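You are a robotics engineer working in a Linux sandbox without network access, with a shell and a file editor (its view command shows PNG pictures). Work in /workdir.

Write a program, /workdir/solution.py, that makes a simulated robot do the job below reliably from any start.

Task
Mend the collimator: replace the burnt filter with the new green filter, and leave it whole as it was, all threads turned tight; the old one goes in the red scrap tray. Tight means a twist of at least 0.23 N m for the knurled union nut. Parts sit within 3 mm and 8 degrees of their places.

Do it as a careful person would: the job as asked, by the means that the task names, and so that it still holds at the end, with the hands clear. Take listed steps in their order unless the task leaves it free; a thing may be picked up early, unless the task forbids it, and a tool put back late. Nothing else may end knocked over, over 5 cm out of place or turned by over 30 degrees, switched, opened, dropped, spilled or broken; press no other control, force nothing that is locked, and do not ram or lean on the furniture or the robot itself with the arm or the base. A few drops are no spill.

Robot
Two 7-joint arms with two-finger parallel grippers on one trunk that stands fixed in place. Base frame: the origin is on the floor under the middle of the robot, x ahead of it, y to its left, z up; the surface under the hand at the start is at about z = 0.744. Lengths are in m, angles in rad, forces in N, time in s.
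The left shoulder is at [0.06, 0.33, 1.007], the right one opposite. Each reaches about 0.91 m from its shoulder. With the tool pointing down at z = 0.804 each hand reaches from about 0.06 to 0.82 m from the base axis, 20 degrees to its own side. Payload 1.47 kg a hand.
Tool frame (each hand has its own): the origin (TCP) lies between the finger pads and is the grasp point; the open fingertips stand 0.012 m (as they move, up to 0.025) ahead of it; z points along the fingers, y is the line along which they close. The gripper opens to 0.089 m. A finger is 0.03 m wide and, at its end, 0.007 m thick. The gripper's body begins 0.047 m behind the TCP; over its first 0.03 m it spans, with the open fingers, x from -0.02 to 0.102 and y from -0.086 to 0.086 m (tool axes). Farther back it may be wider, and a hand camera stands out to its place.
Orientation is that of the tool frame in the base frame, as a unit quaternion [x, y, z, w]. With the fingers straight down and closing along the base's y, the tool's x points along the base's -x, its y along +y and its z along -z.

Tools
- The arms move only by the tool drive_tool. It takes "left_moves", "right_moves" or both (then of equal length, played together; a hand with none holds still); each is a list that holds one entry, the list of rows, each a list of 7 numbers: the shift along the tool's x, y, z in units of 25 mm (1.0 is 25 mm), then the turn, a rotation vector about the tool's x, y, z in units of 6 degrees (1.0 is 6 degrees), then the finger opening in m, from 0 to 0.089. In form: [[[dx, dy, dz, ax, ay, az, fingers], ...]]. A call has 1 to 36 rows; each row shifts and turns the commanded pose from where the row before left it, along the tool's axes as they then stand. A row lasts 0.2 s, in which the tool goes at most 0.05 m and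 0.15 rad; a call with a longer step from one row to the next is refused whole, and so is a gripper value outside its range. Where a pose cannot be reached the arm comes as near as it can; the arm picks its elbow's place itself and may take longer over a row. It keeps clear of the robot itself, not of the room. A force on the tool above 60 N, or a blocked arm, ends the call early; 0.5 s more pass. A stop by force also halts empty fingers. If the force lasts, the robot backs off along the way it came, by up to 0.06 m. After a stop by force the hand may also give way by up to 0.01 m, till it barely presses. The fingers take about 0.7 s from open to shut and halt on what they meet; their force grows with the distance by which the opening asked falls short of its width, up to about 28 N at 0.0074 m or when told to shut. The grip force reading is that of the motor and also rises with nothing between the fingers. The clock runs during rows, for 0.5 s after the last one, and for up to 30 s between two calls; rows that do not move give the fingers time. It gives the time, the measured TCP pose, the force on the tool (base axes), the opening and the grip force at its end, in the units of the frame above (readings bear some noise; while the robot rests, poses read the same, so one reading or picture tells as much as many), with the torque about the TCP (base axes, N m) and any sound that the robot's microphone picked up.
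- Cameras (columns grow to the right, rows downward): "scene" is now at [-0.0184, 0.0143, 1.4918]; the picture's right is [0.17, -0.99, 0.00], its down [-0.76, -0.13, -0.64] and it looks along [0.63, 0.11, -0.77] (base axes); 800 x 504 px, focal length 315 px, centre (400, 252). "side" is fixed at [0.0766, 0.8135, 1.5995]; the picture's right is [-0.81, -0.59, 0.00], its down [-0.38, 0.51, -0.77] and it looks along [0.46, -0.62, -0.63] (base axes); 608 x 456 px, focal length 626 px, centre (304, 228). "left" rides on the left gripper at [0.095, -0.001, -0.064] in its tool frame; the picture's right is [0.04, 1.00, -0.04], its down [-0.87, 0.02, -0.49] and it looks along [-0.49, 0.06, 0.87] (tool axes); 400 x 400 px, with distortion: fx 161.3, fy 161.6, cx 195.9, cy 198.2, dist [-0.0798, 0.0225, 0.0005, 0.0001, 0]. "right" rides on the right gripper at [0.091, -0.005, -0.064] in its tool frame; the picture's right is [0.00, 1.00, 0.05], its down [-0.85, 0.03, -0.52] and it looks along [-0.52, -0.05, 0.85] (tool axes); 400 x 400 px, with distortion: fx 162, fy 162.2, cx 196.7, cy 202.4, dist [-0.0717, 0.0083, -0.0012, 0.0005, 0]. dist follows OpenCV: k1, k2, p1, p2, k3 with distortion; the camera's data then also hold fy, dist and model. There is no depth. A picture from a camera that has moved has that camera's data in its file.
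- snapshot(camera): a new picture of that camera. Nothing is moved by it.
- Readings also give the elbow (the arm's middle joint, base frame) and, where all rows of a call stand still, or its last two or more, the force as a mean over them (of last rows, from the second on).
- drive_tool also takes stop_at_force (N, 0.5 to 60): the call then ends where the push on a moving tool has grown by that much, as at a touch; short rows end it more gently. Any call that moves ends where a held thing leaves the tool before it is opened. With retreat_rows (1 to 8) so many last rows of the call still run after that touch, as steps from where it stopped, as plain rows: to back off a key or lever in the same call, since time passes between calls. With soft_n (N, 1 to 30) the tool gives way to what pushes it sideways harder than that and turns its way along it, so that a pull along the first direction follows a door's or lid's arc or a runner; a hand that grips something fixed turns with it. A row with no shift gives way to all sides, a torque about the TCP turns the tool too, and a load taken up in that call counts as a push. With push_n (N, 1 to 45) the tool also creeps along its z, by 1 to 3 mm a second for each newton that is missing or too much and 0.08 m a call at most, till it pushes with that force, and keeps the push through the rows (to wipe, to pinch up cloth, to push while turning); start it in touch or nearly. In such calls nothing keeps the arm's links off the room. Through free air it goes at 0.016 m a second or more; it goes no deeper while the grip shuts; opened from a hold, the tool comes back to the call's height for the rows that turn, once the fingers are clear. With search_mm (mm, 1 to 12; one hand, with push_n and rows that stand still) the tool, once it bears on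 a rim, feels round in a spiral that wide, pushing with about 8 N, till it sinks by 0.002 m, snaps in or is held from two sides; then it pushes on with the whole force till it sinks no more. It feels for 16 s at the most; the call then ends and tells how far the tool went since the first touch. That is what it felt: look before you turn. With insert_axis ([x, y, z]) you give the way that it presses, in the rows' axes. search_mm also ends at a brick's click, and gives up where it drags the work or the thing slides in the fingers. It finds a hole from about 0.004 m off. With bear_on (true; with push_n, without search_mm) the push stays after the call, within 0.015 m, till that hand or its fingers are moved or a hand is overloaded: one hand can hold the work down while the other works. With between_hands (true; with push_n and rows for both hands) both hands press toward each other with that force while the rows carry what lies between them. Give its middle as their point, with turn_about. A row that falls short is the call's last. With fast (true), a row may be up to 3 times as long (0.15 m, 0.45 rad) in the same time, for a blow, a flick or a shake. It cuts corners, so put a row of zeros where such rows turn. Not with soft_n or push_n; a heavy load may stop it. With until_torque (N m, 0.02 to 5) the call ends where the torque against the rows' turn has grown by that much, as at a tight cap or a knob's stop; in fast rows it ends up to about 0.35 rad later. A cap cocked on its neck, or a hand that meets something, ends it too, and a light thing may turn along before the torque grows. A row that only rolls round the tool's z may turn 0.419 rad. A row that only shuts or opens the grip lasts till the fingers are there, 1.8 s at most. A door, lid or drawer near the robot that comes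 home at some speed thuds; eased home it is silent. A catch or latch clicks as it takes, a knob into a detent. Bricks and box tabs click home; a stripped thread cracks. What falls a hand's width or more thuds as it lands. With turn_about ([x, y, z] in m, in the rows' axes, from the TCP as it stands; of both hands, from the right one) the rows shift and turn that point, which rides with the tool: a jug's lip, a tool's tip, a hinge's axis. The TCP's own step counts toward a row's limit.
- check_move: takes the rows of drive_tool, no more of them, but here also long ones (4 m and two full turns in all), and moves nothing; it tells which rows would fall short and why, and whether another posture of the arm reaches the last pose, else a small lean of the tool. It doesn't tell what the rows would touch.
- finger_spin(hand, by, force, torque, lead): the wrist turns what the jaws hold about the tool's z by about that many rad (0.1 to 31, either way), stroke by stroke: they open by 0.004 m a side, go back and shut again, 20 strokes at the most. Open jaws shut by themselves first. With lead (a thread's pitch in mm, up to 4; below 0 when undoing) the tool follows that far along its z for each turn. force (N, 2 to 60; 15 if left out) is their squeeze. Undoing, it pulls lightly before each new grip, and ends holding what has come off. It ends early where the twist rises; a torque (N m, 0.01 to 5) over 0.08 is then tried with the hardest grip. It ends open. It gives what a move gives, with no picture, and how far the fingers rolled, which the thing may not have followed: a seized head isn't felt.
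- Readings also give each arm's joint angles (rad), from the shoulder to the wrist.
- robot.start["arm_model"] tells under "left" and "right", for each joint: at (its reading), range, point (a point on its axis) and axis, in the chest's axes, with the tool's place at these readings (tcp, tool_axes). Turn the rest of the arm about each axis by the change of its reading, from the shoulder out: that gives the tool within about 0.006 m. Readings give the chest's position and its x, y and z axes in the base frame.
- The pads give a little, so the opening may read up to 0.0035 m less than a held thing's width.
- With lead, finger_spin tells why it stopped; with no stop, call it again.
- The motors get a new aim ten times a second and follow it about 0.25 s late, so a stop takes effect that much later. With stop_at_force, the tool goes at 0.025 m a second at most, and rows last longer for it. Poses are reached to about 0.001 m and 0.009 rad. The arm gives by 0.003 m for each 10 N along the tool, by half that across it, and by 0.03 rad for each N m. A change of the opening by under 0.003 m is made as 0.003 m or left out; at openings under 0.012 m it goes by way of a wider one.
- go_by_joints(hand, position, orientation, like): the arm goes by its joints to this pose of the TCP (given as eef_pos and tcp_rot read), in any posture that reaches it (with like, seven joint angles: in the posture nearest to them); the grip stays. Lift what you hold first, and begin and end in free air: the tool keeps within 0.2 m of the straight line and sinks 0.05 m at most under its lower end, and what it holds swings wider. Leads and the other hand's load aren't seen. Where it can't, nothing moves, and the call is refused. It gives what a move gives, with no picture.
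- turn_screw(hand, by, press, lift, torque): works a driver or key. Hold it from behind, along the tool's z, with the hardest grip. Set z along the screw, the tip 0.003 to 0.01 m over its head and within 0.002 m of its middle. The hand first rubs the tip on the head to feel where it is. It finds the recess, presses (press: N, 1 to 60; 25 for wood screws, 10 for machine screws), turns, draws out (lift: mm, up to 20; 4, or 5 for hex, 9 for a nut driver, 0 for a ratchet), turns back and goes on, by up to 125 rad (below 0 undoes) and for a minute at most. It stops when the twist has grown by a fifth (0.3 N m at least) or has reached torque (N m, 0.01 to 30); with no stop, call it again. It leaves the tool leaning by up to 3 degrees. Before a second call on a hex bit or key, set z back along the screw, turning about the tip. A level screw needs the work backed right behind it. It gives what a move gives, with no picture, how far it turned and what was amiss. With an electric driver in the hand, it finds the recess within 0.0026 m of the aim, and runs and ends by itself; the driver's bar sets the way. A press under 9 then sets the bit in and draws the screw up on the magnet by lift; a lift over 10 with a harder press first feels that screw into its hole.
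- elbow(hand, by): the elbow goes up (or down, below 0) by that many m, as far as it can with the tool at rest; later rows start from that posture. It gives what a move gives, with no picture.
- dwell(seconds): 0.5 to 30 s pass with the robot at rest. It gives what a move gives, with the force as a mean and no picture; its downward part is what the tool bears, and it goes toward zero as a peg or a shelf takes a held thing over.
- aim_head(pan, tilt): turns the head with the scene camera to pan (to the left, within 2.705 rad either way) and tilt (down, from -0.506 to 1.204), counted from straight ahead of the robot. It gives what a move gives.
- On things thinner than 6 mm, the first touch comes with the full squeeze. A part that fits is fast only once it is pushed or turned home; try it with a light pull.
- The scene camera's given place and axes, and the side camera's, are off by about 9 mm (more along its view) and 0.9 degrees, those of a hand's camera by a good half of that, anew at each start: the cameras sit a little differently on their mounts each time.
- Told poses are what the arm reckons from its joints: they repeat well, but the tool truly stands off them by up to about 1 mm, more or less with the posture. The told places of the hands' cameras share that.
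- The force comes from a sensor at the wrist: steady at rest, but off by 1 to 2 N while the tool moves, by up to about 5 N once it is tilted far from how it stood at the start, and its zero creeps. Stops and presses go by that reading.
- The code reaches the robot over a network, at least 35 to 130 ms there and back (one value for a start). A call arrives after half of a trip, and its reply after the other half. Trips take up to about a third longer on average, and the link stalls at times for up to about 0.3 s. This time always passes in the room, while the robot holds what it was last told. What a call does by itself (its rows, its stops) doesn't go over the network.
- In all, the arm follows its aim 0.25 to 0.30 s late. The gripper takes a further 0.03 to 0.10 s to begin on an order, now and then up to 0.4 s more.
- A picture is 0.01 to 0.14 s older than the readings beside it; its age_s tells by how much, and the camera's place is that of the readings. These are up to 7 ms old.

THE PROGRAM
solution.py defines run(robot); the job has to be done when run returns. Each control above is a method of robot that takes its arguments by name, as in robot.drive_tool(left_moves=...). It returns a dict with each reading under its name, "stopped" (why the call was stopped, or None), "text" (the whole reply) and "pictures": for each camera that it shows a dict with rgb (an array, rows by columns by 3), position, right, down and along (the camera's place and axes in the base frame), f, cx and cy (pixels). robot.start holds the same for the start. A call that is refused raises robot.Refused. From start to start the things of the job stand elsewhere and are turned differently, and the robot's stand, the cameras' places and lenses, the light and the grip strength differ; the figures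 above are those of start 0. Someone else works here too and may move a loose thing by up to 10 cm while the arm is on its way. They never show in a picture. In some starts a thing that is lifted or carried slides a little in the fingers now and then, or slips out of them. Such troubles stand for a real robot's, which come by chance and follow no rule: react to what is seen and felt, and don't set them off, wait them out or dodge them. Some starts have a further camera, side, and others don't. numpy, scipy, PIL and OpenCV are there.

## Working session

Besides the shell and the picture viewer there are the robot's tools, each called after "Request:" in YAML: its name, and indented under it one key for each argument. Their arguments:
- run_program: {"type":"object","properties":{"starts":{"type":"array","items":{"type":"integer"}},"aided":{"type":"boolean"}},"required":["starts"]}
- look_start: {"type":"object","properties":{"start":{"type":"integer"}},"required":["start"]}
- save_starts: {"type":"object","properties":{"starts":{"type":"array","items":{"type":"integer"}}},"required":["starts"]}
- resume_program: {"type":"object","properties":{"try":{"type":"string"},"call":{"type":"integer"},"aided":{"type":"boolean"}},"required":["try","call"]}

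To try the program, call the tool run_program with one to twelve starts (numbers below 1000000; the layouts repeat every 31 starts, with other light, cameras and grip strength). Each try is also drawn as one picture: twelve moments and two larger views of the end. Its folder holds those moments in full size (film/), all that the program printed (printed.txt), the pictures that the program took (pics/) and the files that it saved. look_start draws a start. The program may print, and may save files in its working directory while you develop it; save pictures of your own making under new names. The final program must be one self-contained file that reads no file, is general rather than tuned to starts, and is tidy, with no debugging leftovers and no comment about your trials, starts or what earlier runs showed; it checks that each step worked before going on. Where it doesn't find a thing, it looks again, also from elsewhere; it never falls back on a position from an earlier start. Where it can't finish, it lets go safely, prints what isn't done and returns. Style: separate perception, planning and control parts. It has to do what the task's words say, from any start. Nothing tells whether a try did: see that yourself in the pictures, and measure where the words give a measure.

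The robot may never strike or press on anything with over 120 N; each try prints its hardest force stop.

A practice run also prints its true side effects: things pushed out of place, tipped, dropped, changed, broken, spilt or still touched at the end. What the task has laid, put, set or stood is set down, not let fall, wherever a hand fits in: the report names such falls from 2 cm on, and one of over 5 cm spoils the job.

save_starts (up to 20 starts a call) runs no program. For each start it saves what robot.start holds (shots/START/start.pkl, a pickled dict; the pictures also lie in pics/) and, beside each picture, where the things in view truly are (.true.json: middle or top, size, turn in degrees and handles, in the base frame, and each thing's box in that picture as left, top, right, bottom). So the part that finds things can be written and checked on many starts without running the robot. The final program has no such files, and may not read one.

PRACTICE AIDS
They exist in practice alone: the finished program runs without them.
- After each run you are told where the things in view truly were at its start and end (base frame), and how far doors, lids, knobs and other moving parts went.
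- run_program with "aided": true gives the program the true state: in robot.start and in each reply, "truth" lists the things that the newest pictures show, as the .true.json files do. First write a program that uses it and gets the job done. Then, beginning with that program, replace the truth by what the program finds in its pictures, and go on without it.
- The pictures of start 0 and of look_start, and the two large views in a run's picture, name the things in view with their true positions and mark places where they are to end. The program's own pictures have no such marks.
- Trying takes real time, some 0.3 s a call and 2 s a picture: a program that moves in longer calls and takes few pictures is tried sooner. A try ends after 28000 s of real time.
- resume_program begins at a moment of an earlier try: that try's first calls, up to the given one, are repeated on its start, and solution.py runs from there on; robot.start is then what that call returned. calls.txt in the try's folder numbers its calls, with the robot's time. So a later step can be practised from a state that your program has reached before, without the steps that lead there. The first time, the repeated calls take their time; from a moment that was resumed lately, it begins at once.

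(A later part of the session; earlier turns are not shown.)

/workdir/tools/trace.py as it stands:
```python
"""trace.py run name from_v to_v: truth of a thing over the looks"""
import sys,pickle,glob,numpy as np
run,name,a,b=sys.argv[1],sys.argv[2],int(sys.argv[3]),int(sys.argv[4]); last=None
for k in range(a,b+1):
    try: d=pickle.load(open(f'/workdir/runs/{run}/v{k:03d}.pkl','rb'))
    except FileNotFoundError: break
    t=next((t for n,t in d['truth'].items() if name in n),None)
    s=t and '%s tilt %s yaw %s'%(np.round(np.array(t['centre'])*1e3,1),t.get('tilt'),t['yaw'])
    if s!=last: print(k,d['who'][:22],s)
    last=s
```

```bash
cd /workdir && cat src/things.py
```

```text
# ======================================================================================================================
# Perception: the things of the job
# ======================================================================================================================

FINGER = box((-0.01475, 0.01475), (0, 0.00725), (-0.036, 0))
FINGER_RIB = box((-0.007, 0.013), (0.004, 0.012), (-0.045, -0.014))
KNUCKLE = np.vstack([box((-0.018, 0.018), (0.002, 0.019), (-0.033,)), box((-0.018, 0.018), (0.0, 0.04), (-0.06,))])
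PALM = box((-0.04, 0.06), (-0.07, 0.07), (-0.065, -0.047))


class Colour(namedtuple("Colour", "tint hue span saturation")):
    def matches(self, rgb):
        hue, saturation, _ = cv2.cvtColor(np.float32(rgb)[None, None], cv2.COLOR_RGB2HSV)[0, 0]
        return abs((hue - self.hue + 180) % 360 - 180) <= self.span and np.prod(saturation - self.saturation) <= 0


DARK = Colour(np.array([-0.33, -0.33, -0.33]), 0, 180, np.array([0.0, 0.3]))
CREAM = Colour(np.array([0.7, 0.4, -0.9]), 48, 35, np.array([0.06, 0.4]))
RED = Colour(np.array([1.0, -0.8, -0.2]), 0, 22, np.array([0.5, 1.0]))
GREEN = Colour(np.array([-0.9, 1.0, -0.3]), 125, 45, np.array([0.16, 1.0]))
BLUE = Colour(np.array([-0.6, -0.4, 1.0]), 222, 30, np.array([0.25, 1.0]))
BROWN = Colour(np.array([1.0, -0.2, -1.2]), 20, 17, np.array([0.22, 0.8]))
BRASS = Colour(np.array([0.7, 0.4, -1.4]), 40, 15, np.array([0.4, 1.0]))
STEEL = Colour(None, 0, 180, np.array([0.0, 0.25]))

# Nominal shapes in mm: convex pieces, end faces with holes (height, outer and inner radius), the width between the jaws,
# the height at which they pinch and how far the fingertips go past it. The collimator's true scale is measured.
Shape = namedtuple("Shape", "profiles faces width pinch bite")
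RING = Shape([[(9, 0), (9, 3.3)], [(12.65, 3.3), (12.65, 14.9)]], [], 26, 10, 5)
TUBE = Shape([[(9, 0), (9, 3)], [(12.75, 3), (12.75, 10.5)], [(6, 10.5), (6, 45), (2.7, 59.9)]], [], 12.5, 32, 12)
NUT = Shape([[(21.2, 0), (21.7, 1.5), (21.7, 44), (21.25, 45.4)]], [(45.4, 21.25, 7.1), (0, 21.2, 17.8)], 43.6, 39, 11)
BOSS, BOSS_RIM = lathe((17.5, 18), (15.9, 39)), lathe((15.9, 39))
NUT_RIM, BARREL = lathe((21.25, 76.5)), lathe((6, 80), (6, 104.8), (2.7, 119.7))
SEAT_HEIGHT, RING_STEP, SPIGOT, NUT_HEIGHT, THREAD_LENGTH = 0.036, 0.0119, 0.003, 0.0311, 0.00525
LEAST_SHARE = 0.45


class Part:
    """A round part. Its pose has the origin in the middle of its foot and z along its axis; a lost part has none."""

    def __init__(self, name, shape, colour):
        self.name, self.shape, self.colour = name, shape, colour
        self.pose = self.last_seen = None
        self.resize(1.0)

    def resize(self, scale):
        shape = self.shape
        self.pieces = [lathe(*profile) * scale for profile in shape.profiles]
        self.faces = [(lathe((outer, z)) * scale, lathe((inner, z)) * scale) for z, outer, inner in shape.faces]
        self.points = np.concatenate(self.pieces)
        self.radius, _, self.height = self.points.max(0)
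        self.width, self.pinch, self.bite = np.array([shape.width, shape.pinch, shape.bite]) * scale / 1000

    def lose(self):
        if self.pose:
            self.last_seen, self.pose = self.middle, None

    @property
    def middle(self):
        return placed(self.height / 2 * UP, self.pose)

    @property
    def upright(self):
        return lean_of(self.pose) < 0.01

    def pinch_point(self, pose):
        return placed((self.pinch if lean_of(pose) < 0.7 else 0.55 * self.height) * UP, pose)

    def squeezed(self, held):
        """The pose in the tool that the part takes when the jaws shut on it and square it up."""
        axis, middle = held.R[:, 2], placed(self.height / 2 * UP, held) * [1, 0, 1]
        squared = unit(axis * ([1, 0, 1] if self.gap(held) == self.width else [0, 1, 0]))
        return Pose(middle - self.height / 2 * squared, turn(swing_to(squared)))

    def gap(self, held):
        """How far apart the jaws are that have the part in this pose between them, by its sides or by its ends."""
        return self.height if abs(held.R[1, 2]) > 0.75 else self.width

    def bodies(self, view, pose, tint, cover):
        bodies = [Body(view, self.pieces, pose, tint, cover)]
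        for rim, hole in self.faces:
            facing = unit(view.p - placed(rim.mean(0), pose)) @ pose.R[:, 2] * (1 if rim[0, 2] else -1)
            hidden = cover if facing > 0.2 else [view.hull(self.points, pose)]
            bodies += [Body(view, [rim], pose, None, hidden), Body(view, [hole], pose, DARK.tint, hidden)]
        return bodies

    def shows(self, view, pose, cover):
        """Whether the picture has the part's colour just inside its outline."""
        _, pixels, normals = outline(Body(view, self.pieces[-2:], pose, None, cover))
        if len(pixels) < 12:
            return False
        return self.colour.matches(np.median(view.colours((pixels - 2.5 * normals)[None])[0], 0))


class Slab:
    """A flat rectangular thing on the table. Its pose has the origin in the middle of its underside."""

    def __init__(self, name, colour, sides, height, wall, floor=1.0, height_play=0.0):
        self.name, self.colour, self.sides, self.floor, self.height_play = name, colour, sides, floor, height_play
        self.corners = box((-0.5, 0.5), (-0.5, 0.5), wall)
        self.size, self.pose = np.array([*sides, height]), None

    @property
    def top(self):
        """The level on which things rest."""
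        return self.pose.p[2] + self.floor * self.size[2]

    def beyond(self, points):
        """How far points lie outside the edges; below 0 inside."""
        return (np.abs((points[..., :2] - self.pose.p[:2]) @ self.pose.R[:2, :2]) - self.size[:2] / 2).max(-1)

    def body(self, view, pose, size, cover):
        return Body(view, [self.corners], Pose(pose.p, pose.R * size), self.colour.tint, cover)

    def sightings(self, first, views, table):
        """Rectangles of the slab's kind in the first view, fitted in all views: (share, pose, size)."""
        hands = [view.hand() for view in views]
        for middle, sides, yaw, fill, colour in patches(first.plan(table + self.size[2]), self.colour.tint):
            if fill > 0.8 and self.sides[0] < min(sides) and max(sides) < self.sides[1] and self.colour.matches(colour):
                def guess(x):
                    return (Pose(at_level(middle, table) + x[:3], turn((yaw + x[3]) * UP)),
                            np.append(sides + x[4:], self.size[2]))

                x, share = fit(lambda x: [self.body(view, *guess(x), hand) for view, hand in zip(views, hands)],
                               [0.003, 0.003, 0.002 * (len(views) > 1), 0.03, 0.003, 0.003])
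                if share > 0.4 and abs(x[2]) < 0.025:
                    yield (share, *guess(x))


def finger_bodies(view):
    return [Body(view, [FINGER], pose, DARK.tint, [view.hull(FINGER_RIB, pose), view.hull(KNUCKLE, pose)])
            for pose in view.fingers()]


def mount_from_fingers(views):
    """How a camera's mount has to change for the fingers to appear where they do."""
    found = []
    for start in box((-0.007, 0, 0.007), (-0.007, 0, 0.007), (0,), (0,), (0,), (0,)):
        x, share = fit(lambda x: [body for view in views for body in finger_bodies(view.remounted(start + x))],
                       [0.005] * 3 + [0.001] * 3, (12, 8, 5, 3, 2, 2))
        found.append((share, start + x))
    return max(found, key=lambda entry: entry[0])[1]


class Scene:
    """What is known of the table and the things on it."""

    def __init__(self):
        self.table, self.scale = 0.744, 1.0
        self.plate = Slab("service stand", DARK, (0.09, 0.145), 0.018, wall=(0.13, 0.945))
        self.board = Slab("service board", CREAM, (0.11, 0.21), 0.008, wall=(1,), height_play=0.0003)
        self.tray = Slab("scrap tray", RED, (0.085, 0.145), 0.028, wall=(0.15, 1), floor=0.15, height_play=0.002)
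        self.slabs = [self.plate, self.board, self.tray]
        self.nut, self.tube = Part("union nut", NUT, STEEL), Part("collimator tube", TUBE, BRASS)
        self.disc, self.old = Part("pinhole disc", RING, BLUE), Part("burnt filter", RING, BROWN)
        self.new = Part("green filter", RING, GREEN)
        self.parts = [self.new, self.old, self.disc, self.tube, self.nut]
        self.stack = [self.old, self.disc, self.tube, self.nut]  # what is on the stand, from the bottom up
        self.sound_layers = len(self.stack)  # how many of these are known to sit right
        self.wanted = None  # the stack as it has to end, once the order of the rings has been seen
        self.nut_rise = 0.0
        self.bare_table = np.zeros(PLAN.shape[:2], bool)
        self.strangers = np.zeros((0, 2))

    @property
    def loose(self):
        return [part for part in self.parts if part.pose and part not in self.stack]

    def seat(self, part):
        """Where the foot of a part is on the stand, or will be if it goes on next."""
        if part is self.nut:
            return self.plate.pose.p + (self.scale * NUT_HEIGHT + self.nut_rise) * UP
        layer = self.stack.index(part) if part in self.stack else len(self.stack)
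        return self.plate.pose.p + self.scale * (SEAT_HEIGHT + layer * RING_STEP) * UP

    def restack(self):
        for part in self.stack:
            part.pose = Pose(self.seat(part), np.eye(3))

    def unstack(self):
        part = self.stack.pop()
        self.sound_layers = min(self.sound_layers, len(self.stack))
        return part

    def level(self, point, margin=0.0):
        """Height of the surface under a point."""
        return max([self.table] + [slab.top for slab in self.slabs if slab.beyond(point) < margin])

    def cover(self, view, behind=None, at=None):
        """Outlines of the hand and the parts, or of only those that may hide a given part."""
        def in_front(point):
            far = behind.middle if at is None else at
            return np.linalg.norm(point - view.p) < np.linalg.norm(far - view.p) or \
                apart(point, view.p) < apart(far, view.p) - 0.01 and abs(point[2] - far[2]) < 0.015

        return view.hand() + [view.hull(piece, part.pose) for part in self.parts
                              if part.pose and part is not behind and (behind is None or in_front(part.middle))
                              for piece in part.pieces[-1 if part in self.stack and self.nut in self.stack else 0:]]

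    def tint(self, part, point):
        """The tint in which a part stands out at a place."""
        return -RED.tint if self.tray.beyond(point) < 0 else part.colour.tint

    def discover(self, slab, views):
        """Looks for a slab that isn't known yet; tells whether it is found. The stand is known by its brass tube."""
        def has_tube(view, pose):
            barrel = pose.p + box(*[np.linspace(-0.008, 0.008, 5)] * 2, (0.09, 0.1, 0.11))
            return sum(map(BRASS.matches, np.nan_to_num(view.colours(view.project(barrel)[None])[0]))) > 3

        for view in reversed(views):
            found = [entry for entry in slab.sightings(view, views, self.table)
                     if slab is not self.plate or has_tube(view, entry[1])]
            if found:
                _, slab.pose, slab.size = max(found, key=lambda entry: entry[0])
                return True
        return False

    def crown(self, view, stand, cover):
        """Bodies of what is topmost on the stand."""
        if self.nut in self.stack:
            return [Body(view, [NUT_RIM], raised(stand, self.nut_rise), None, cover + [view.hull(BARREL, stand)]),
                    Body(view, [BARREL], stand, BRASS.tint, cover)]
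        if self.stack:
            top = self.stack[-1]
            return top.bodies(view, Pose(at_level(stand.p, top.pose.p[2]), np.eye(3)), top.colour.tint, cover)
        return [Body(view, [BOSS_RIM], stand, -DARK.tint, cover)]

    def measure(self, views_of_hands):
        """Fits the slabs, the whole collimator and the cameras' mounts together; gives the mounts' changes."""
        self.table, self.scale = self.plate.pose.p[2], self.plate.size[:2].sum() / 0.23
        self.restack()
        covers = [[self.cover(view) for view in views] for views in views_of_hands]

        def layout(x):
            table, scale = self.table + x[0], self.scale + x[1]
            sizes = [scale * np.array([0.1195, 0.1095, 0.018]) + [x[2], x[2], 0], self.board.size + [*x[3:5], 0]]
            poses = [Pose(at_level(slab.pose.p[:2] + change[:2], table), turn(change[2] * UP) @ slab.pose.R)
                     for slab, change in zip(self.slabs, (x[5:8], x[8:11]))]
            return table, scale, list(zip(self.slabs, poses, sizes))

        def model(x):
            _, scale, slabs = layout(x)
            stand, bodies = Pose(slabs[0][1].p, scale * np.eye(3)), []
            for views, hidden, change in zip(views_of_hands, covers, x[11:].reshape(-1, 6)):
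                for view, cover in zip(views, hidden):
                    view = view.remounted(change)
                    bodies += finger_bodies(view) + [slab.body(view, pose, size, cover) for slab, pose, size in slabs]
                    bodies += self.crown(view, stand, [])
            return bodies

        spread = [0.003, 0.02, 0.0003, 0.003, 0.003] + [0.003, 0.003, 0.03] * 2
        x, share = fit(model, spread + ([0.002] * 3 + [0.005] * 3) * len(views_of_hands))
        self.table, self.scale, slabs = layout(x)
        for slab, pose, size in slabs:
            slab.pose, slab.size = pose, size
        self.tray.pose = Pose(at_level(self.tray.pose.p, self.table), self.tray.pose.R)
        for part in self.parts:
            part.resize(self.scale)
        self.restack()
        return x[11:].reshape(-1, 6), share

    def bare(self, view):
        """Cells in which a view shows the smooth table around the slabs."""
        plan = np.log(cv2.GaussianBlur(view.plan(self.table), (0, 0), 1.3) + 10)
        outside = np.min([slab.beyond(PLAN) for slab in self.slabs], 0)
        around = (outside > 0.02) & (outside < 0.05)
        change = plan - np.nanmedian(plan[around], 0)
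        slope = np.linalg.norm(np.gradient(plan.mean(2)), axis=0)
        plain = (np.ptp(change, axis=2) < 0.09) & (np.abs(change.mean(2) + 0.15) < 0.4) & (slope < 0.03)
        _, labels = cv2.connectedComponents(cv2.morphologyEx(np.uint8(plain), cv2.MORPH_OPEN, np.ones((5, 5))))
        return np.isin(labels, 1 + np.flatnonzero(np.bincount(labels[around])[1:] > 0.1 * around.sum()))

    def map_strangers(self, views):
        """Notes the border of the bare table near the work and before it. Anything may stand beyond, clear glass too."""
        for view in views:
            self.bare_table |= self.bare(view)
        outside = np.min([slab.beyond(PLAN) - slab.size[2] / 2 for slab in self.slabs]
                         + [apart(PLAN, part.middle[:2]) - 0.012 - part.radius for part in self.loose], 0)
        before = np.logical_or.accumulate(outside[:, ::-1] < 0.04, axis=1)[:, ::-1]
        free = self.bare_table & (before | (outside < 0.075)) | (outside < 0.004)
        free = cv2.morphologyEx(np.uint8(free), cv2.MORPH_CLOSE, np.ones((7, 7)))
        contours = cv2.findContours(free, cv2.RETR_LIST, cv2.CHAIN_APPROX_NONE)[0]
        self.strangers = PLAN[0, 0] + CELL * np.concatenate([contour[::6, 0] for contour in contours])

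    def track(self, slab, view):
        """Finds a known slab again, where it was or else nearby; tells whether it did."""
        def guesses():
            yield slab.pose
            for _, pose, size in slab.sightings(view, [view], self.table):
                if np.abs(size - slab.size).max() < 0.008 and apart(pose.p, slab.pose.p) < 0.2:
                    yield pose

        cover = self.cover(view)
        for guess in guesses():
            x, share = fit(lambda x: [slab.body(view, raised(slid(guess, *x[:3]), x[3]), slab.size, cover)],
                           [0.002, 0.002, 0.02, slab.height_play])
            if share > 0.6:
                slab.pose = slid(guess, *x[:3])
                self.restack()
                if slab is self.plate and apart(view.tool.p, slab.pose.p) < 0.06:
                    self.centre_stand(view)
                return True
        return False

    def centre_stand(self, view):
        """Sets the stand's place by what is topmost on it, if enough of that is seen."""
        cover = view.hand() + [view.hull(part.points, part.pose) for part in self.loose]
        stand = Pose(self.plate.pose.p, self.scale * np.eye(3))
        x, share = fit(lambda x: self.crown(view, slid(stand, *x), cover), [0.0007, 0.0007])
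        if share > 0.65:
            self.plate.pose = slid(self.plate.pose, *x)
            self.restack()

    def follow(self, part, views, spread=(0.002, 0.002, 0.0)):
        """Finds a part again within a few mm of where it is thought to be; tells whether it did."""
        tint, seen = self.tint(part, part.middle), [(view, self.cover(view, behind=part)) for view in views]
        x, share = fit(lambda x: [body for view, cover in seen
                                  for body in part.bodies(view, Pose(part.pose.p + x, part.pose.R), tint, cover)], spread)
        pose = Pose(part.pose.p + x, part.pose.R)
        if share < LEAST_SHARE or not any(part.shows(view, pose, cover) for view, cover in seen):
            return False
        part.pose = pose
        return True

    def check_loose(self, view, spare=()):
        """Marks as lost the loose parts that should be in plain view but aren't; tells whether all are there."""
        for part in self.loose:
            whole, seen = (len(outline(Body(view, part.pieces, part.pose, None, cover))[0])
                           for cover in ([], self.cover(view, behind=part)))
            in_view = unit(part.middle - view.p) @ view.R[:, 2] > 0.75 and apart(part.middle, view.p) < 0.16
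            if part not in spare and in_view and seen > 0.8 * whole and self.tray.beyond(part.middle) > 0 \
                    and not self.follow(part, [view]):
                part.lose()
        return all(part.pose for part in self.parts)

    def check_stack(self, views):
        """Sees what is still on the stand and whether it sits right; the rest is marked as lost."""
        while self.stack:
            if not self.wanted and self.tube not in self.stack:
                self.sort_rings(views[0])
            top = self.stack[-1]
            miss = np.linalg.norm(top.pose.p - self.seat(top)) if self.follow(top, views, [0.002] * 3) else np.inf
            self.restack()
            if miss < 0.007:
                self.sound_layers = min(self.sound_layers, len(self.stack) - (miss > 0.0025))
                return
            self.unstack().lose()

    def sort_rings(self, view):
        """Sees which of the two rings on the open stand is the upper one, and so how the stack has to end."""
        lower, upper = self.stack
        if lower.shows(view, upper.pose, view.hand()) and not upper.shows(view, upper.pose, view.hand()):
            self.stack.reverse()
            self.restack()
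        self.wanted = [self.new if part is self.old else part for part in self.stack] + [self.tube, self.nut]

    def spots_like(self, part, views):
        """Places where a view shows a patch of a part's colour and size, the likeliest first."""
        level, longest = self.table + 0.004 + part.radius, np.hypot(2 * part.radius, part.height)
        others, found = [other.middle for other in self.parts if other.pose], []
        for view, tint in product(views, (part.colour.tint, -RED.tint)):
            for middle, sides, _, _, colour in patches(view.plan(level), tint):
                if part.radius < min(sides) and max(sides) < 1.4 * longest and part.colour.matches(colour):
                    middle = at_level(middle, level)
                    if all(apart(middle, known) > 0.018 for known in found + others):
                        found.append(middle)
        return sorted(found, key=lambda middle: apart(middle, part.last_seen))

    def spots_changed(self, part, views, earlier):
        """Places where views differ most from earlier ones (each with the outlines of its parts) from the same poses."""
        level, changes, found = self.table + 0.004 + part.radius, [], []
        for view, (old_view, old_cover) in zip(views, earlier):
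            old, new = (np.log(cv2.GaussianBlur(each.plan(level), (0, 0), 0.8) + 10) for each in (old_view, view))
            new -= cv2.blur(np.nan_to_num(new - old).clip(-0.15, 0.15), (61, 61))
            change = np.maximum(new - cv2.dilate(old, None), cv2.erode(old, None) - new).max(2).clip(0, 0.1)
            pixels = view.straight(np.insert(PLAN, 2, level, 2)).reshape(-1, 2)
            change[covered(pixels, old_cover + self.cover(view), 2).reshape(change.shape)] = 0
            changes.append(cv2.GaussianBlur(np.nan_to_num(change), (0, 0), 0.6 * part.radius / CELL))
        score = np.mean(changes, 0) / (1 + (apart(PLAN, part.last_seen[:2]) / 0.3) ** 2)
        for _ in range(4):
            found.append(at_level(PLAN[np.unravel_index(score.argmax(), score.shape)], level))
            score[apart(PLAN, found[-1][:2]) < 2 * part.radius] = 0
        return found

    def inspect(self, part, views, middle):
        """Finds how a part lies from views all round it; tells whether it is there."""
        tint, seen = self.tint(part, middle), [(view, self.cover(view, behind=part, at=middle)) for view in views]
        lying = [(np.cos(lean) * UP + np.sin(lean) * toward(angle), 0.3)
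                 for lean, count in ((0.5, 4), (np.pi / 2, 10), (2.7, 4)) for angle in np.arange(count) * 2 * np.pi / count]
        found = []
        for axis, play in [(UP, 0), (-UP, 0)] + lying:
            def guess(x):
                R = turn(swing_to(axis)) @ turn([x[3], x[4], 0])
                return Pose(middle + x[:3] - R[:, 2] * part.height / 2, R)

            x, share = fit(lambda x: [body for view, cover in seen for body in part.bodies(view, guess(x), tint, cover)],
                           [0.004] * 3 + [play] * 2, (10, 7, 5, 3, 2, 2))
            pose = guess(x)
            float_height = min(point[2] - self.level(point, -0.002) for point in placed(part.points[::3], pose))
            if any(part.shows(view, pose, cover) for view, cover in seen):
                found.append((share - 0.2 * play - 50 * max(0, abs(float_height) - 0.002),
                              pose if play else raised(pose, -float_height)))
        score, pose = max(found, key=lambda entry: entry[0], default=(0, None))
        if score > LEAST_SHARE:
            part.pose = pose
        return score > LEAST_SHARE
```

```bash
cd /workdir && cat src/vis.py; cat tools/hook.py tools/drops.py tools/build.sh tools/lg.sh
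```

```text
# ======================================================================================================================
# Perception: pictures, and fitting outlines to their edges
# ======================================================================================================================

CELL = 0.002
PLAN = np.stack(np.meshgrid(np.arange(0.2, 0.98, CELL), np.arange(-0.56, 0.56, CELL)), -1)

# Convex pieces at a pose in a view. The tint (weights of R, G, B) is higher inside them than around them; without one,
# any edge counts. The cover holds the outlines of what may hide them.
Body = namedtuple("Body", "view pieces pose tint cover")


class View:
    """One picture of a hand camera. The mount (shift and turn in the camera's axes) corrects its told place."""

    def __init__(self, picture, tool, opening, mount):
        self.picture, self.tool, self.opening, self.mount = picture, tool, opening, mount
        self.rgb = picture["rgb"] = np.asarray(picture["rgb"], np.float32)
        axes = np.column_stack([picture[key] for key in ("right", "down", "along")])
        self.p = np.array(picture["position"]) + axes @ mount[:3]
        self.R = axes @ turn(mount[3:])
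        self.focal = np.array([picture["f"], picture.get("fy", picture["f"])])
        self.centre = np.array([picture["cx"], picture["cy"]])
        self.distortion = np.array(picture.get("dist", np.zeros(5)), float)

    def remounted(self, change):
        return View(self.picture, self.tool, self.opening, self.mount + change)

    def straight(self, points):
        """Pixels as a lens without distortion would give them."""
        local = (np.asarray(points) - self.p) @ self.R
        return local[..., :2] / np.maximum(local[..., 2:], 0.005) * self.focal + self.centre

    def project(self, points):
        x, y = np.moveaxis((self.straight(points) - self.centre) / self.focal, -1, 0)
        k1, k2, p1, p2, k3 = self.distortion
        r2 = np.minimum(x * x + y * y, 4.0)
        radial = 1 + r2 * (k1 + r2 * (k2 + r2 * k3)) + 2 * (p1 * y + p2 * x)
        return np.stack([x * radial + p2 * r2, y * radial + p1 * r2], -1) * self.focal + self.centre

    def colours(self, pixels):
        """Colours at a grid of pixels, nan outside the picture."""
        return cv2.remap(self.rgb, pixels.clip(-9, 9999).astype(np.float32), None, cv2.INTER_LINEAR,
                         borderValue=(np.nan,) * 3)

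    def plan(self, z):
        """The picture laid on the level z, in the cells of PLAN."""
        return self.colours(self.project(np.dstack([PLAN, np.full(PLAN.shape[:2], z)])))

    def hull(self, points, pose):
        return cv2.convexHull(self.straight(placed(points, pose)).astype(np.float32))[:, 0]

    def fingers(self):
        """Poses of the fingertips' inner faces, with y pointing outward."""
        return [chained(self.tool, Pose([0, side * (self.opening / 2 + 0.00015), tip_ahead(self.opening) - 0.0019],
                                        np.diag([1, side, 1]))) for side in (1, -1)]

    def hand(self):
        """Outlines of the gripper."""
        return [self.hull(PALM, self.tool)] + [self.hull(piece, pose) for pose in self.fingers()
                                               for piece in (FINGER, FINGER_RIB, KNUCKLE)]


def covered(pixels, hulls, margin):
    """Which pixels lie in any of the convex hulls, or within the margin of one."""
    inside = np.zeros(len(pixels), bool)
    for hull in hulls:
        sides = np.roll(hull, -1, 0) - hull
        normals = sides[:, ::-1] * [1, -1] / (np.linalg.norm(sides, axis=1, keepdims=True) + 1e-9)
        inside |= (pixels @ normals.T - (hull * normals).sum(1)).max(1) < margin
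    return inside


def outline(body):
    """Visible points of a body's silhouette: their places on the body, their pixels and outward normals."""
    view, found = body.view, []
    hulls = [view.hull(piece, body.pose) for piece in body.pieces]
    for k, piece in enumerate(body.pieces):
        corners = view.straight(placed(piece, body.pose))
        order = cv2.convexHull(corners.astype(np.float32), returnPoints=False)[:, 0]
        order = np.append(order, order[0])
        sides = np.diff(corners[order], axis=0)
        lengths = np.linalg.norm(sides, axis=1) + 1e-9
        ends = np.append(0, np.cumsum(lengths))
        marks = np.linspace(0, ends[-1], int(np.clip(ends[-1] / 1.5, 12, 160)), endpoint=False)
        points = np.column_stack([np.interp(marks, ends, column) for column in piece[order].T])
        normals = (sides[:, ::-1] * [1, -1] / lengths[:, None])[np.searchsorted(ends, marks, "right") - 1]
        pixels, straight = view.project(placed(points, body.pose)), view.straight(placed(points, body.pose))
        seen = ~covered(straight, hulls[:k] + hulls[k + 1:], 0.3) & ~covered(straight, body.cover, 2.0)
        seen &= ((pixels > 4) & (pixels < np.array(view.rgb.shape[1::-1]) - 5)).all(1)
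        found.append((points[seen], pixels[seen], normals[seen]))
    return [np.concatenate(column) for column in zip(*found)]


def match_edges(body, reach):
    """For each outline point, the steepest edge within so many pixels along its normal, and how much it counts."""
    points, pixels, normals = outline(body)
    if not len(points):
        return points, pixels, normals, np.zeros(0)
    steps = np.arange(-reach - 1.0, reach + 1.01, 0.5)
    colours = body.view.colours(pixels[:, None] + steps[:, None] * normals[:, None])
    change = np.nan_to_num(2 * gaussian_filter1d(colours, 1.6, axis=1, order=1, mode="nearest"))
    fall = np.linalg.norm(change, axis=2) if body.tint is None else -change @ body.tint
    rows = np.arange(len(points))
    peak = 2 + np.argmax((fall * np.exp(-0.5 * (steps / reach) ** 2))[:, 2:-2], 1)
    peak += np.argmax([fall[rows, peak + k] for k in (-1, 0, 1)], 0) - 1
    before, top, after = (fall[rows, peak + k] for k in (-1, 0, 1))
    offset = steps[peak] + 0.25 * np.clip((after - before) / np.maximum(2 * top - before - after, 1e-6), -1, 1)
    typical = np.clip(np.percentile(top, 70), 10 if body.tint is None else 5, 15)
    weight = np.clip(2.5 * top / typical - 0.4, 0, 1) * (top >= np.maximum(before, after))
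    return points, pixels + offset[:, None] * normals, normals, weight


def fit(model, spread, reaches=(6, 4, 2.5, 2, 2)):
    """Fits the bodies of model(x) to the edges in their pictures, from x = 0 with the given spread.

    Gives x and the share of the outlines that lies on edges.
    """
    spread = np.asarray(spread, float)
    x = np.zeros(len(spread))

    def misses(x):
        return np.concatenate([((body.view.project(placed(points, body.pose)) - pixels) * normals).sum(1)
                               for body, (points, pixels, normals, _) in zip(model(x * spread), edges)])

    for reach in reaches:
        edges = [match_edges(body, reach) for body in model(x * spread)]
        counts = np.concatenate([edge[3] for edge in edges])
        miss = misses(x)
        slope = np.column_stack([(misses(x + 0.01 * d) - miss) / 0.01 for d in np.eye(len(x))])
        step = np.zeros(len(x))
        for width in np.geomspace(reach, reach / 3, 4):
            weight = counts / (1 + ((miss + slope @ step) / width) ** 2) ** 2
            step = -np.linalg.solve(slope.T * weight @ slope + np.eye(len(x)), slope.T * weight @ miss + x)
        x = x + step
    return x * spread, (counts / (1 + misses(x) ** 4)).sum() / max(len(counts), 24)


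def patches(plan, tint):
    """Patches of a plan that stand out in a tint, at several thresholds: (middle, sides, yaw, fill, colour).

    The longer side comes first, and the yaw is its direction.
    """
    level = cv2.GaussianBlur(plan @ tint / (plan.sum(2) + 60), (0, 0), 0.8)
    for cut in np.linspace(np.nanmedian(level), np.nanmax(level), 16)[1:-1]:
        for contour in cv2.findContours(np.uint8(level > cut), cv2.RETR_LIST, cv2.CHAIN_APPROX_NONE)[0]:
            middle, sides, angle = cv2.minAreaRect(contour)
            if 0.008 < min(sides) * CELL and max(sides) * CELL < 0.24:
                inside = cv2.drawContours(np.zeros(level.shape, np.uint8), [contour], 0, 1, -1) & (level > cut)
                yield (PLAN[0, 0] + np.array(middle) * CELL, (np.sort(sides)[::-1] + 1) * CELL,
                       np.radians(angle + 90 * (sides[0] < sides[1])),
                       cv2.contourArea(cv2.convexHull(contour)) / np.prod(sides), plan[inside > 0].mean(0))


# ---- dev hook
import pickle, time, traceback, sys
np.set_printoptions(precision=1, suppress=True, linewidth=220)
_LOG = open('log.txt', 'w'); _S = dict(n=0, pic=0, job=None, T={}, t0=time.time(), shares=[])
def _log(*a): print(*a, file=_LOG, flush=True)
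def _who():
    return '<'.join(f.name for f in traceback.extract_stack()[::-1] if f.name[0] not in '_<' and f.name not in ('step', 'mend', 'run', 'deliver', 'pick', 'main'))[:44]
_drive0, _look0, _fit0, _run0, _init0 = Arm.drive, Arm.look, fit, run, Job.__init__
def _drive(self, poses, **o):
    r = _drive0(self, poses, **o); _S['n'] += (len(poses) + 35) // 36; m = self.pose; e = m.p - poses[-1].p
    _log('D%d t%.0f %s %s n%d' % (_S['n'], self.reply['clock'], self.side[0], _who(), len(poses)), 'p', m.p * 1e3, 'e', e * 1e3, 'er', np.round(rotvec_of(m.R @ poses[-1].R.T) * 1e3), 'roll %.2f tilt %.2f' % (self.roll, np.arcsin(m.R[2, 0])),
         'F', self.reading('wrist_force'), 'Tz %.2f' % self.reading('wrist_torque')[2], 'w %.1f' % (self.reading('grip_width') * 1e3), (r or '')[:70], '|'.join(x for x in self.reply['text'].split('head pan, tilt')[-1].split('\n')[1:] if (r or '###')[:20] not in x and 'mean' not in x)[:110])
    return r
def _look(self):
    r = self.robot.snapshot(camera=self.side); pic = dict(r['pictures'][self.side]); _S['n'] += 1; _S['pic'] += 1
    T = {t['name']: t for t in r.get('truth') or [] if 'centre' in t}; _S['T'].update(T); sc = _S['job'].scene
    pickle.dump(dict(pic, rgb=cv2.imencode('.png', np.asarray(pic['rgb'], np.uint8))[1], tcp=self.pose.p, R=self.pose.R, w=float(self.reading('grip_width')), mount=self.mount, truth=T, who=_who(), side=self.side,
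        state=dict(rise=sc.nut_rise, table=sc.table, scale=sc.scale, stack=[p.name for p in sc.stack], load=self.load and self.load.name, strangers=sc.strangers, things={t.name: (t.pose and tuple(t.pose), getattr(t, 'size', None)) for t in sc.parts + sc.slabs})), open('v%03d.pkl' % _S['pic'], 'wb'))
    _log('V%d call%d %s' % (_S['pic'], _S['n'], _who()))
    return View(pic, self.pose, float(self.reading('grip_width')), self.mount)
def fit(*a, **k):
    r = _fit0(*a, **k); _S['shares'].append(r[1]); return r
def _err(t):
    T = [v for k, v in _S['T'].items() if t.name in k]
    if not T or not t.pose: return ''
    T = T[0]
    if isinstance(t, Slab): return 'err %s yaw %s' % ((t.pose.p - [*T['centre'][:2], T['foot_top_z'][0]]) * 1e3, T['yaw'])
    return 'err %s lean %.0f/%s' % ((t.middle - T['centre']) * 1e3, np.degrees(lean_of(t.pose)), T.get('tilt'))
def _see(name):
    f = getattr(Scene, name)
    def _w(self, t, *a, **k):
        _S['shares'] = []; p0 = t.pose and t.pose.p; r = f(self, t, *a, **k)
        _log('  S', name, t.name, r, 'share %.2f' % max(_S['shares'] + [0]), 'moved', None if p0 is None or not t.pose else (t.pose.p - p0) * 1e3, _err(t)); return r
    setattr(Scene, name, _w)
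for _n in ('discover', 'track', 'follow', 'inspect'): _see(_n)
def _trace(cls, name):
    f = getattr(cls, name)
    def _w(self, *a, **k):
        if name != 'over_seat': _log('> %s %s' % (name, ' / '.join(x.name for x in a if hasattr(x, 'name'))))
        try: r = f(self, *a, **k)
        except Exception as e: _log('! %s: %r' % (name, e)); raise
        if isinstance(r, (float, np.floating)): _log('< %s %.2f' % (name, r * 1e3))
        if name == 'calibrate': _log('< survey scale %.3f' % self.scene.scale, [a.mount * 1e3 for a in self.arms], [_err(s) for s in self.scene.slabs])
        return r
    setattr(cls, name, _w)
for _c, _ns in ((Job, 'survey calibrate pick deliver search back_off take_stock over_seat'), (Turner, 'do_up undo')):
    for _n in _ns.split(): _trace(_c, _n)
def _init(self, robot): _init0(self, robot); _S['job'] = self
Arm.drive, Arm.look, Job.__init__ = _drive, _look, _init
def run(robot):
    try: _run0(robot)
    except Exception: _log(traceback.format_exc()); print(traceback.format_exc()[-400:])
    _log('END real %.0f' % (time.time() - _S['t0']))


# ---- dev: staged drops to practise recovery
_rng = None; _go0 = Arm.go; _done = []
def _go(self, *corners):
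    global _rng
    if _rng is None: _rng = np.random.default_rng(int(abs(self.robot.start['pictures']['left']['f']) * 1000))
    if self.load and 'bring_over' in _who() and self.load.upright and len(_done) < 4 and _done.count(self.load.name) < 1 and _rng.random() < {'union nut': .7, 'collimator tube': .55}.get(self.load.name, .45):
        poses, start = [], self.aim
        for c in corners: poses += between(self, start, c, .025, .14); start = c
        poses = [within_reach(self, p) for p in poses[:1 + int(len(poses) * _rng.uniform(.1, .9))]]; last = poses[-1]; part = self.load
        poses += [Pose(last.p + k * .008 * UP, turn(k * _rng.uniform(0, .14) * toward(_rng.uniform(0, 6.3))) @ last.R) for k in (1,)]
        self.drive(poses); self.check_load(); _done.append(part.name); _log('STAGED drop', part.name, part.middle * 1e3)
        self.release(0.006); part.lose(); self.opening = 0.0
        raise Mishap('staged ' + part.name)
    return _go0(self, *corners)
Arm.go = _go
#!/bin/bash
# build.sh [hook files...]
cd /workdir
python3 - "$@" <<'P'
import sys
s='\n\n\n'.join(open(f'src/{n}.py').read().strip('\n') for n in 'geo vis things plan ctl job'.split())+'\n'
for h in sys.argv[1:]: s+=open(f'tools/{h}.py').read()
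compile(s,'solution.py','exec'); open('solution.py','w').write(s); print(len(s.splitlines()),'lines')
P
#!/bin/bash
# lg.sh RUN from-pattern nlines  : compact log
awk -v p="$2" -v n="$3" '!f && $0~p {f=1} f && n-->0' /workdir/runs/$1/log.txt | sed -E 's/ +/ /g; s/\[ /[/g; s/ \]/]/g; s/\. / /g; s/\.\]/]/g; s/ p \[[^]]* ([0-9.]+)\]/ z \1/; s/^(D[0-9]+) t[0-9]+ (.) ([a-z_]+(<[a-z_]+)?)[^ ]*/\1 \2 \3/; s/ tilt -?0.0[01]//; s/-0([] ])/0\1/g; s/service //' | cut -c1-${4:-170}
```

```bash
cd /workdir && ls runs/013_start17 | grep -v '^v' ; cat runs/013_start17/printed.txt | uniq -c | cut -c1-200 | head -30; grep -n "STAGED\|^! \|^> " runs/013_start17/log.txt | head -50
```

```text
calls.txt
film
film.png
log.txt
pics
printed.txt
solution.py
      1 Trying again: staged collimator tube.
      1 Trying again: staged burnt filter.
      1 Trying again: the right arm doesn't get to its pose.
      1 Trying again: the right arm was stopped: stopped in row 3 (right hand): the held thing left the tool; the commanded pose is now the measured one.
      1 Trying again: the right arm doesn't get to its pose.
      1 Trying again: the right arm was stopped: stopped in row 4 (right hand): the held thing left the tool; the commanded pose is now the measured one.
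      1 Trying again: the right arm doesn't get to its pose.
      1 Trying again: the right arm was stopped: stopped in row 4 (right hand): the held thing left the tool; the commanded pose is now the measured one.
      1 Trying again: the right arm was stopped: stopped in row 4 (right hand): the force on the tool passed its limit at 107 N (the readings are from after the stop); the commanded pose is now the me
      1 Trying again: the right arm was stopped: stopped in row 4 (right hand): the force on the tool passed its limit at 82 N (the readings are from after the stop); the commanded pose is now the mea
      1 Trying again: the right arm was stopped: stopped in row 2 (right hand): the held thing left the tool; the commanded pose is now the measured one.
      1 Trying again: the right arm was stopped: stopped in row 4 (right hand): the force on the tool passed its limit at 70 N (the readings are from after the stop); the commanded pose is now the mea
      1 Trying again: the right arm was stopped: stopped in row 2 (right hand): the arm was blocked (hand on something outside); the commanded pose is now the measured one.
      1 Trying again: the right arm was stopped: stopped in row 12 (right hand): the force on the tool passed its limit at 60 N (the readings are from after the stop); the commanded pose is now the me
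      1 Trying again: the right arm was stopped: stopped in row 14 (right hand): the force on the tool passed its limit at 60 N (the readings are from after the stop); the commanded pose is now the me
      1 Trying again: the right arm was stopped: stopped in row 11 (right hand): the force on the tool passed its limit at 66 N (the readings are from after the stop); the commanded pose is now the me
      1 Trying again: the right arm was stopped: stopped in row 12 (right hand): the force on the tool passed its limit at 60 N (the readings are from after the stop); the commanded pose is now the me
      1 Trying again: the right arm was stopped: stopped in row 2 (right hand): the arm was blocked (hand on something outside); the commanded pose is now the measured one.
      1 Trying again: the left arm doesn't get to its pose.
      1 Trying again: the right arm was stopped: stopped in row 10 (right hand): the force on the tool passed its limit at 67 N (the readings are from after the stop); the commanded pose is now the me
      5 Trying again: the right arm was stopped: stopped in row 2 (right hand): the arm was blocked (hand on something outside); the commanded pose is now the measured one.
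      1 Trying again: the right arm was stopped: stopped in row 4 (right hand): the force on the tool passed its limit at 127 N (the readings are from after the stop); the commanded pose is now the me
      6 Trying again: the right arm was stopped: stopped in row 2 (right hand): the arm was blocked (hand on something outside); the commanded pose is now the measured one.
      1 Trying again: the right arm was stopped: stopped in row 12 (right hand): the force on the tool passed its limit at 60 N (the readings are from after the stop); the commanded pose is now the me
      1 Trying again: the right arm was stopped: stopped in row 10 (right hand): the force on the tool passed its limit at 60 N (the readings are from after the stop); the commanded pose is now the me
      1 Trying again: the right arm was stopped: stopped in row 2 (right hand): the arm was blocked (hand on something outside); the commanded pose is now the measured one.
      1 Trying again: the right arm was stopped: stopped in row 2 (right hand): the force on the tool passed its limit at 62 N (the readings are from after the stop); the commanded pose is now the mea
      2 Trying again: the right arm was stopped: stopped in row 2 (right hand): the arm was blocked (hand on something outside); the commanded pose is now the measured one.
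      1 Stopped: too much has gone wrong. Not done: put the burnt filter in the tray; fit the green filter; put the collimator together and tighten its nut.
1:> survey 
15:> calibrate 
32:> calibrate 
35:> search green filter
46:> pick union nut / service board
52:> undo 
98:> deliver union nut / service board / service board
109:> pick collimator tube / service board
120:> deliver collimator tube / service board / service board
122:STAGED drop collimator tube [620.9 189.5 853.4]
124:! deliver: Mishap('staged collimator tube')
125:> back_off 
128:> take_stock 
141:> search collimator tube
151:> pick pinhole disc / service board
161:> deliver pinhole disc / service board / service board
171:> pick burnt filter / scrap tray
181:> deliver burnt filter / scrap tray / scrap tray
183:STAGED drop burnt filter [702.8  11.4 810.4]
185:! deliver: Mishap('staged burnt filter')
186:> back_off 
189:> take_stock 
203:> search burnt filter
236:! search: Mishap("the right arm doesn't get to its pose")
237:> back_off 
239:> take_stock 
241:! take_stock: Mishap('the right arm was stopped: stopped in row 3 (right hand): the held thing left the tool; the commanded pose is now the measured one')
242:> back_off 
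244:> take_stock 
259:> search burnt filter
292:! search: Mishap("the right arm doesn't get to its pose")
293:> back_off 
295:> take_stock 
297:! take_stock: Mishap('the right arm was stopped: stopped in row 4 (right hand): the held thing left the tool; the commanded pose is now the measured one')
298:> back_off 
300:> take_stock 
315:> search burnt filter
348:! search: Mishap("the right arm doesn't get to its pose")
349:> back_off 
351:> take_stock 
353:! take_stock: Mishap('the right arm was stopped: stopped in row 4 (right hand): the held thing left the tool; the commanded pose is now the measured one')
354:> back_off 
356:> take_stock 
371:> search burnt filter
404:! search: Mishap('the right arm was stopped: stopped in row 4 (right hand): the force on the tool passed its limit at 107 N (the readings are from after the stop); the commanded pose is now the measured one')
405:> back_off 
407:> take_stock 
422:> search burnt filter
455:! search: Mishap('the right arm was stopped: stopped in row 4 (right hand): the force on the tool passed its limit at 82 N (the readings are from after the stop); the commanded pose is now the measured one')
456:> back_off 
```

```bash
cd /workdir && sed -n 203,243p runs/013_start17/log.txt | sed -E 's/ +/ /g' | cut -c1-210; python3 tools/trace.py 013_start17 'burnt' 25 50 | head -20
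```

```text
> search burnt filter
D150 t256 l go<travel<overlook<likely_spots<search n8 p [675.9 24.2 901.4] e [-0. -0.5 -0.5] er [6. 3. 2.] roll 0.28 tilt 0.44 F [ 0.1 -0.1 -0.2] Tz 0.06 w 88.9 
V39 call151 overlook<likely_spots<search
D152 t259 l go<travel<look_over<likely_spots<search n11 p [ 545.4 140. 1039.2] e [ 0.4 0. -0.8] er [-6. -1. -3.] roll 0.44 tilt 0.26 F [ 0.1 -0.1 -0.2] Tz 0.02 w 88.9 
V40 call153 look_over<likely_spots<search
D154 t261 l go<travel<look_over<likely_spots<search n6 p [ 545.1 -20.6 1039.3] e [ 0.1 -0.6 -0.7] er [ 3. 1. -4.] roll 0.86 tilt 0.26 F [ 0.1 -0.2 -0.1] Tz 0.03 w 88.9 
V41 call155 look_over<likely_spots<search
 S track service stand True share 0.99 moved [-0.6 0.1 0. ] err [-0.7 0.4 -1.1] yaw -62.0
 S track service board True share 0.97 moved [ 0.5 -0.5 0. ] err [ 0.4 -0.2 -0.1] yaw -87.0
 S track scrap tray True share 0.91 moved [-0.1 -1. 0. ] err [-0.2 -0.1 -0.1] yaw -84.0
D156 t264 l go<travel<look_over<likely_spots<search n10 p [ 469.5 259.6 1040.1] e [-0.5 -0.4 0.1] er [-3. -1. 4.] roll 0.11 tilt 0.26 F [ 0. -0.1 -0.3] Tz 0.03 w 88.9 
V42 call157 look_over<likely_spots<search
D158 t266 l go<travel<look_over<likely_spots<search n8 p [ 419.4 49.5 1039.8] e [-0.6 -0.5 -0.2] er [-0. -1. 2.] roll 0.65 tilt 0.26 F [ 0.3 -0.1 0. ] Tz 0.03 w 88.9 
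V43 call159 look_over<likely_spots<search
D160 t269 l go<travel<look_over<likely_spots<search n10 p [ 600.8 300.1 1039.5] e [ 0.8 0.1 -0.5] er [-0. -1. 2.] roll 0.07 tilt 0.26 F [-0.1 -0.1 -0.3] Tz 0.02 w 88.9 
V44 call161 look_over<likely_spots<search
D162 t272 l go<rest<use<look_over<likely_spots<search n11 p [ 359.8 395.5 1100.5] e [-0.2 -0.5 0.5] er [-2. -4. 1.] roll -1.22 tilt 0.00 F [ 0.2 -0.2 -0.6] Tz -0.01 w 88.9 
D163 t276 r go<travel<look_over<likely_spots<search n14 p [ 545.5 -140.1 1038.9] e [ 0.5 -0.1 -1.1] er [-4. -3. 1.] roll -0.43 tilt 0.26 F [ 0.2 -0.1 0.3] Tz 0.00 w 88.9 
V45 call164 look_over<likely_spots<search
D165 t277 r go<travel<look_over<likely_spots<search n6 p [ 545.1 20.1 1039. ] e [ 0.1 0.1 -1. ] er [ 2. 3. -2.] roll -0.93 tilt 0.26 F [ 0.3 -0.3 0.1] Tz 0.01 w 88.9 
V46 call166 look_over<likely_spots<search
 S track service stand True share 1.00 moved [0.9 0.3 0. ] err [ 0.1 0.6 -1.1] yaw -62.0
 S track service board True share 0.97 moved [ 0.3 -0.1 0. ] err [ 0.7 -0.3 -0.1] yaw -87.0
 S track scrap tray True share 0.91 moved [ 0.7 -0.5 0. ] err [ 0.5 -0.6 -0.1] yaw -84.0
D167 t280 r go<travel<look_over<likely_spots<search n10 p [ 469.8 -259.7 1039.7] e [-0.2 0.3 -0.3] er [ 2. 3. -2.] roll -0.00 tilt 0.26 F [ 0.4 -0.2 -0.1] Tz 0.01 w 88.9 
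V47 call168 look_over<likely_spots<search
D169 t282 r go<travel<look_over<likely_spots<search n8 p [ 420.5 -48.9 1039.7] e [ 0.5 1.1 -0.3] er [ 2. 3. -2.] roll -0.51 tilt 0.26 F [0.4 0. 0. ] Tz 0.00 w 88.9 
V48 call170 look_over<likely_spots<search
D171 t285 r go<travel<look_over<likely_spots<search n10 p [ 600.2 -300.8 1040.3] e [ 0.2 -0.8 0.3] er [ 0. -1. 0.] roll -0.07 tilt 0.26 F [ 0.4 -0.1 0.2] Tz 0.00 w 88.9 
V49 call172 look_over<likely_spots<search
D173 t288 r go<travel<look_round<search n12 p [ 717.7 -322.4 869.8] e [ 5.1 11.8 25.1] er [ 15. -25. 13.] roll 0.53 tilt 0.63 F [-3. 10.3 30. ] Tz 0.01 w 77.2 
D174 t290 r go<travel<look_round<search n2 p [ 711.9 -340.4 844.5] e [-0.7 -6.2 -0.2] er [-15. 7. -5.] roll 0.52 tilt 0.59 F [ 2.2 3.7 17.2] Tz 0.00 w 78.8 
D175 t291 r go<travel<look_round<search n2 p [ 711.7 -340.4 844.7] e [-0.9 -6.2 0. ] er [-14. 11. -9.] roll 0.51 tilt 0.58 F [ 1.6 -2.3 13.1] Tz 0.10 w 78.5 
! search: Mishap("the right arm doesn't get to its pose")
> back_off 
D176 t292 r feel<back_off n3 p [ 708.9 -339.9 848.2] e [-2.5 -0.7 -3.8] er [-2. 20. -6.] roll 0.52 tilt 0.58 F [-0.8 -1.9 7. ] Tz 0.05 w 77.2 
> take_stock 
D177 t293 r go<rest<use<look_round<take_stock n19 p [ 709.2 -337.9 938.6] e [ 349.2 58.1 -161.4] er [ 370. -457. -646.] roll 0.50 tilt 0.58 F [0.2 0. 0.3] Tz 0.01 w 69.9 stopped in row 3 (right hand): the held 
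! take_stock: Mishap('the right arm was stopped: stopped in row 3 (right hand): the held thing left the tool; the commanded pose is now the measured one')
> back_off 
D178 t294 r feel<back_off n3 p [ 709.1 -337.5 948.8] e [-0.1 0.4 0.2] er [1. 0. 2.] roll 0.50 tilt 0.58 F [ 0.2 -0.1 0.3] Tz 0.01 w 69.9 
25 overlook<likely_spots< [701.  76. 783.] tilt 0 yaw -62.0
30 lift [700.  76. 783.] tilt 0 yaw -62.0
31 bring_over None
33 sight<reach_round [700.  76. 783.] tilt 0 yaw -62.0
34 lift [701.  76. 783.] tilt 0 yaw -62.0
35 look_round<take_stock [734. -33. 749.] tilt 180 yaw -90.0
```

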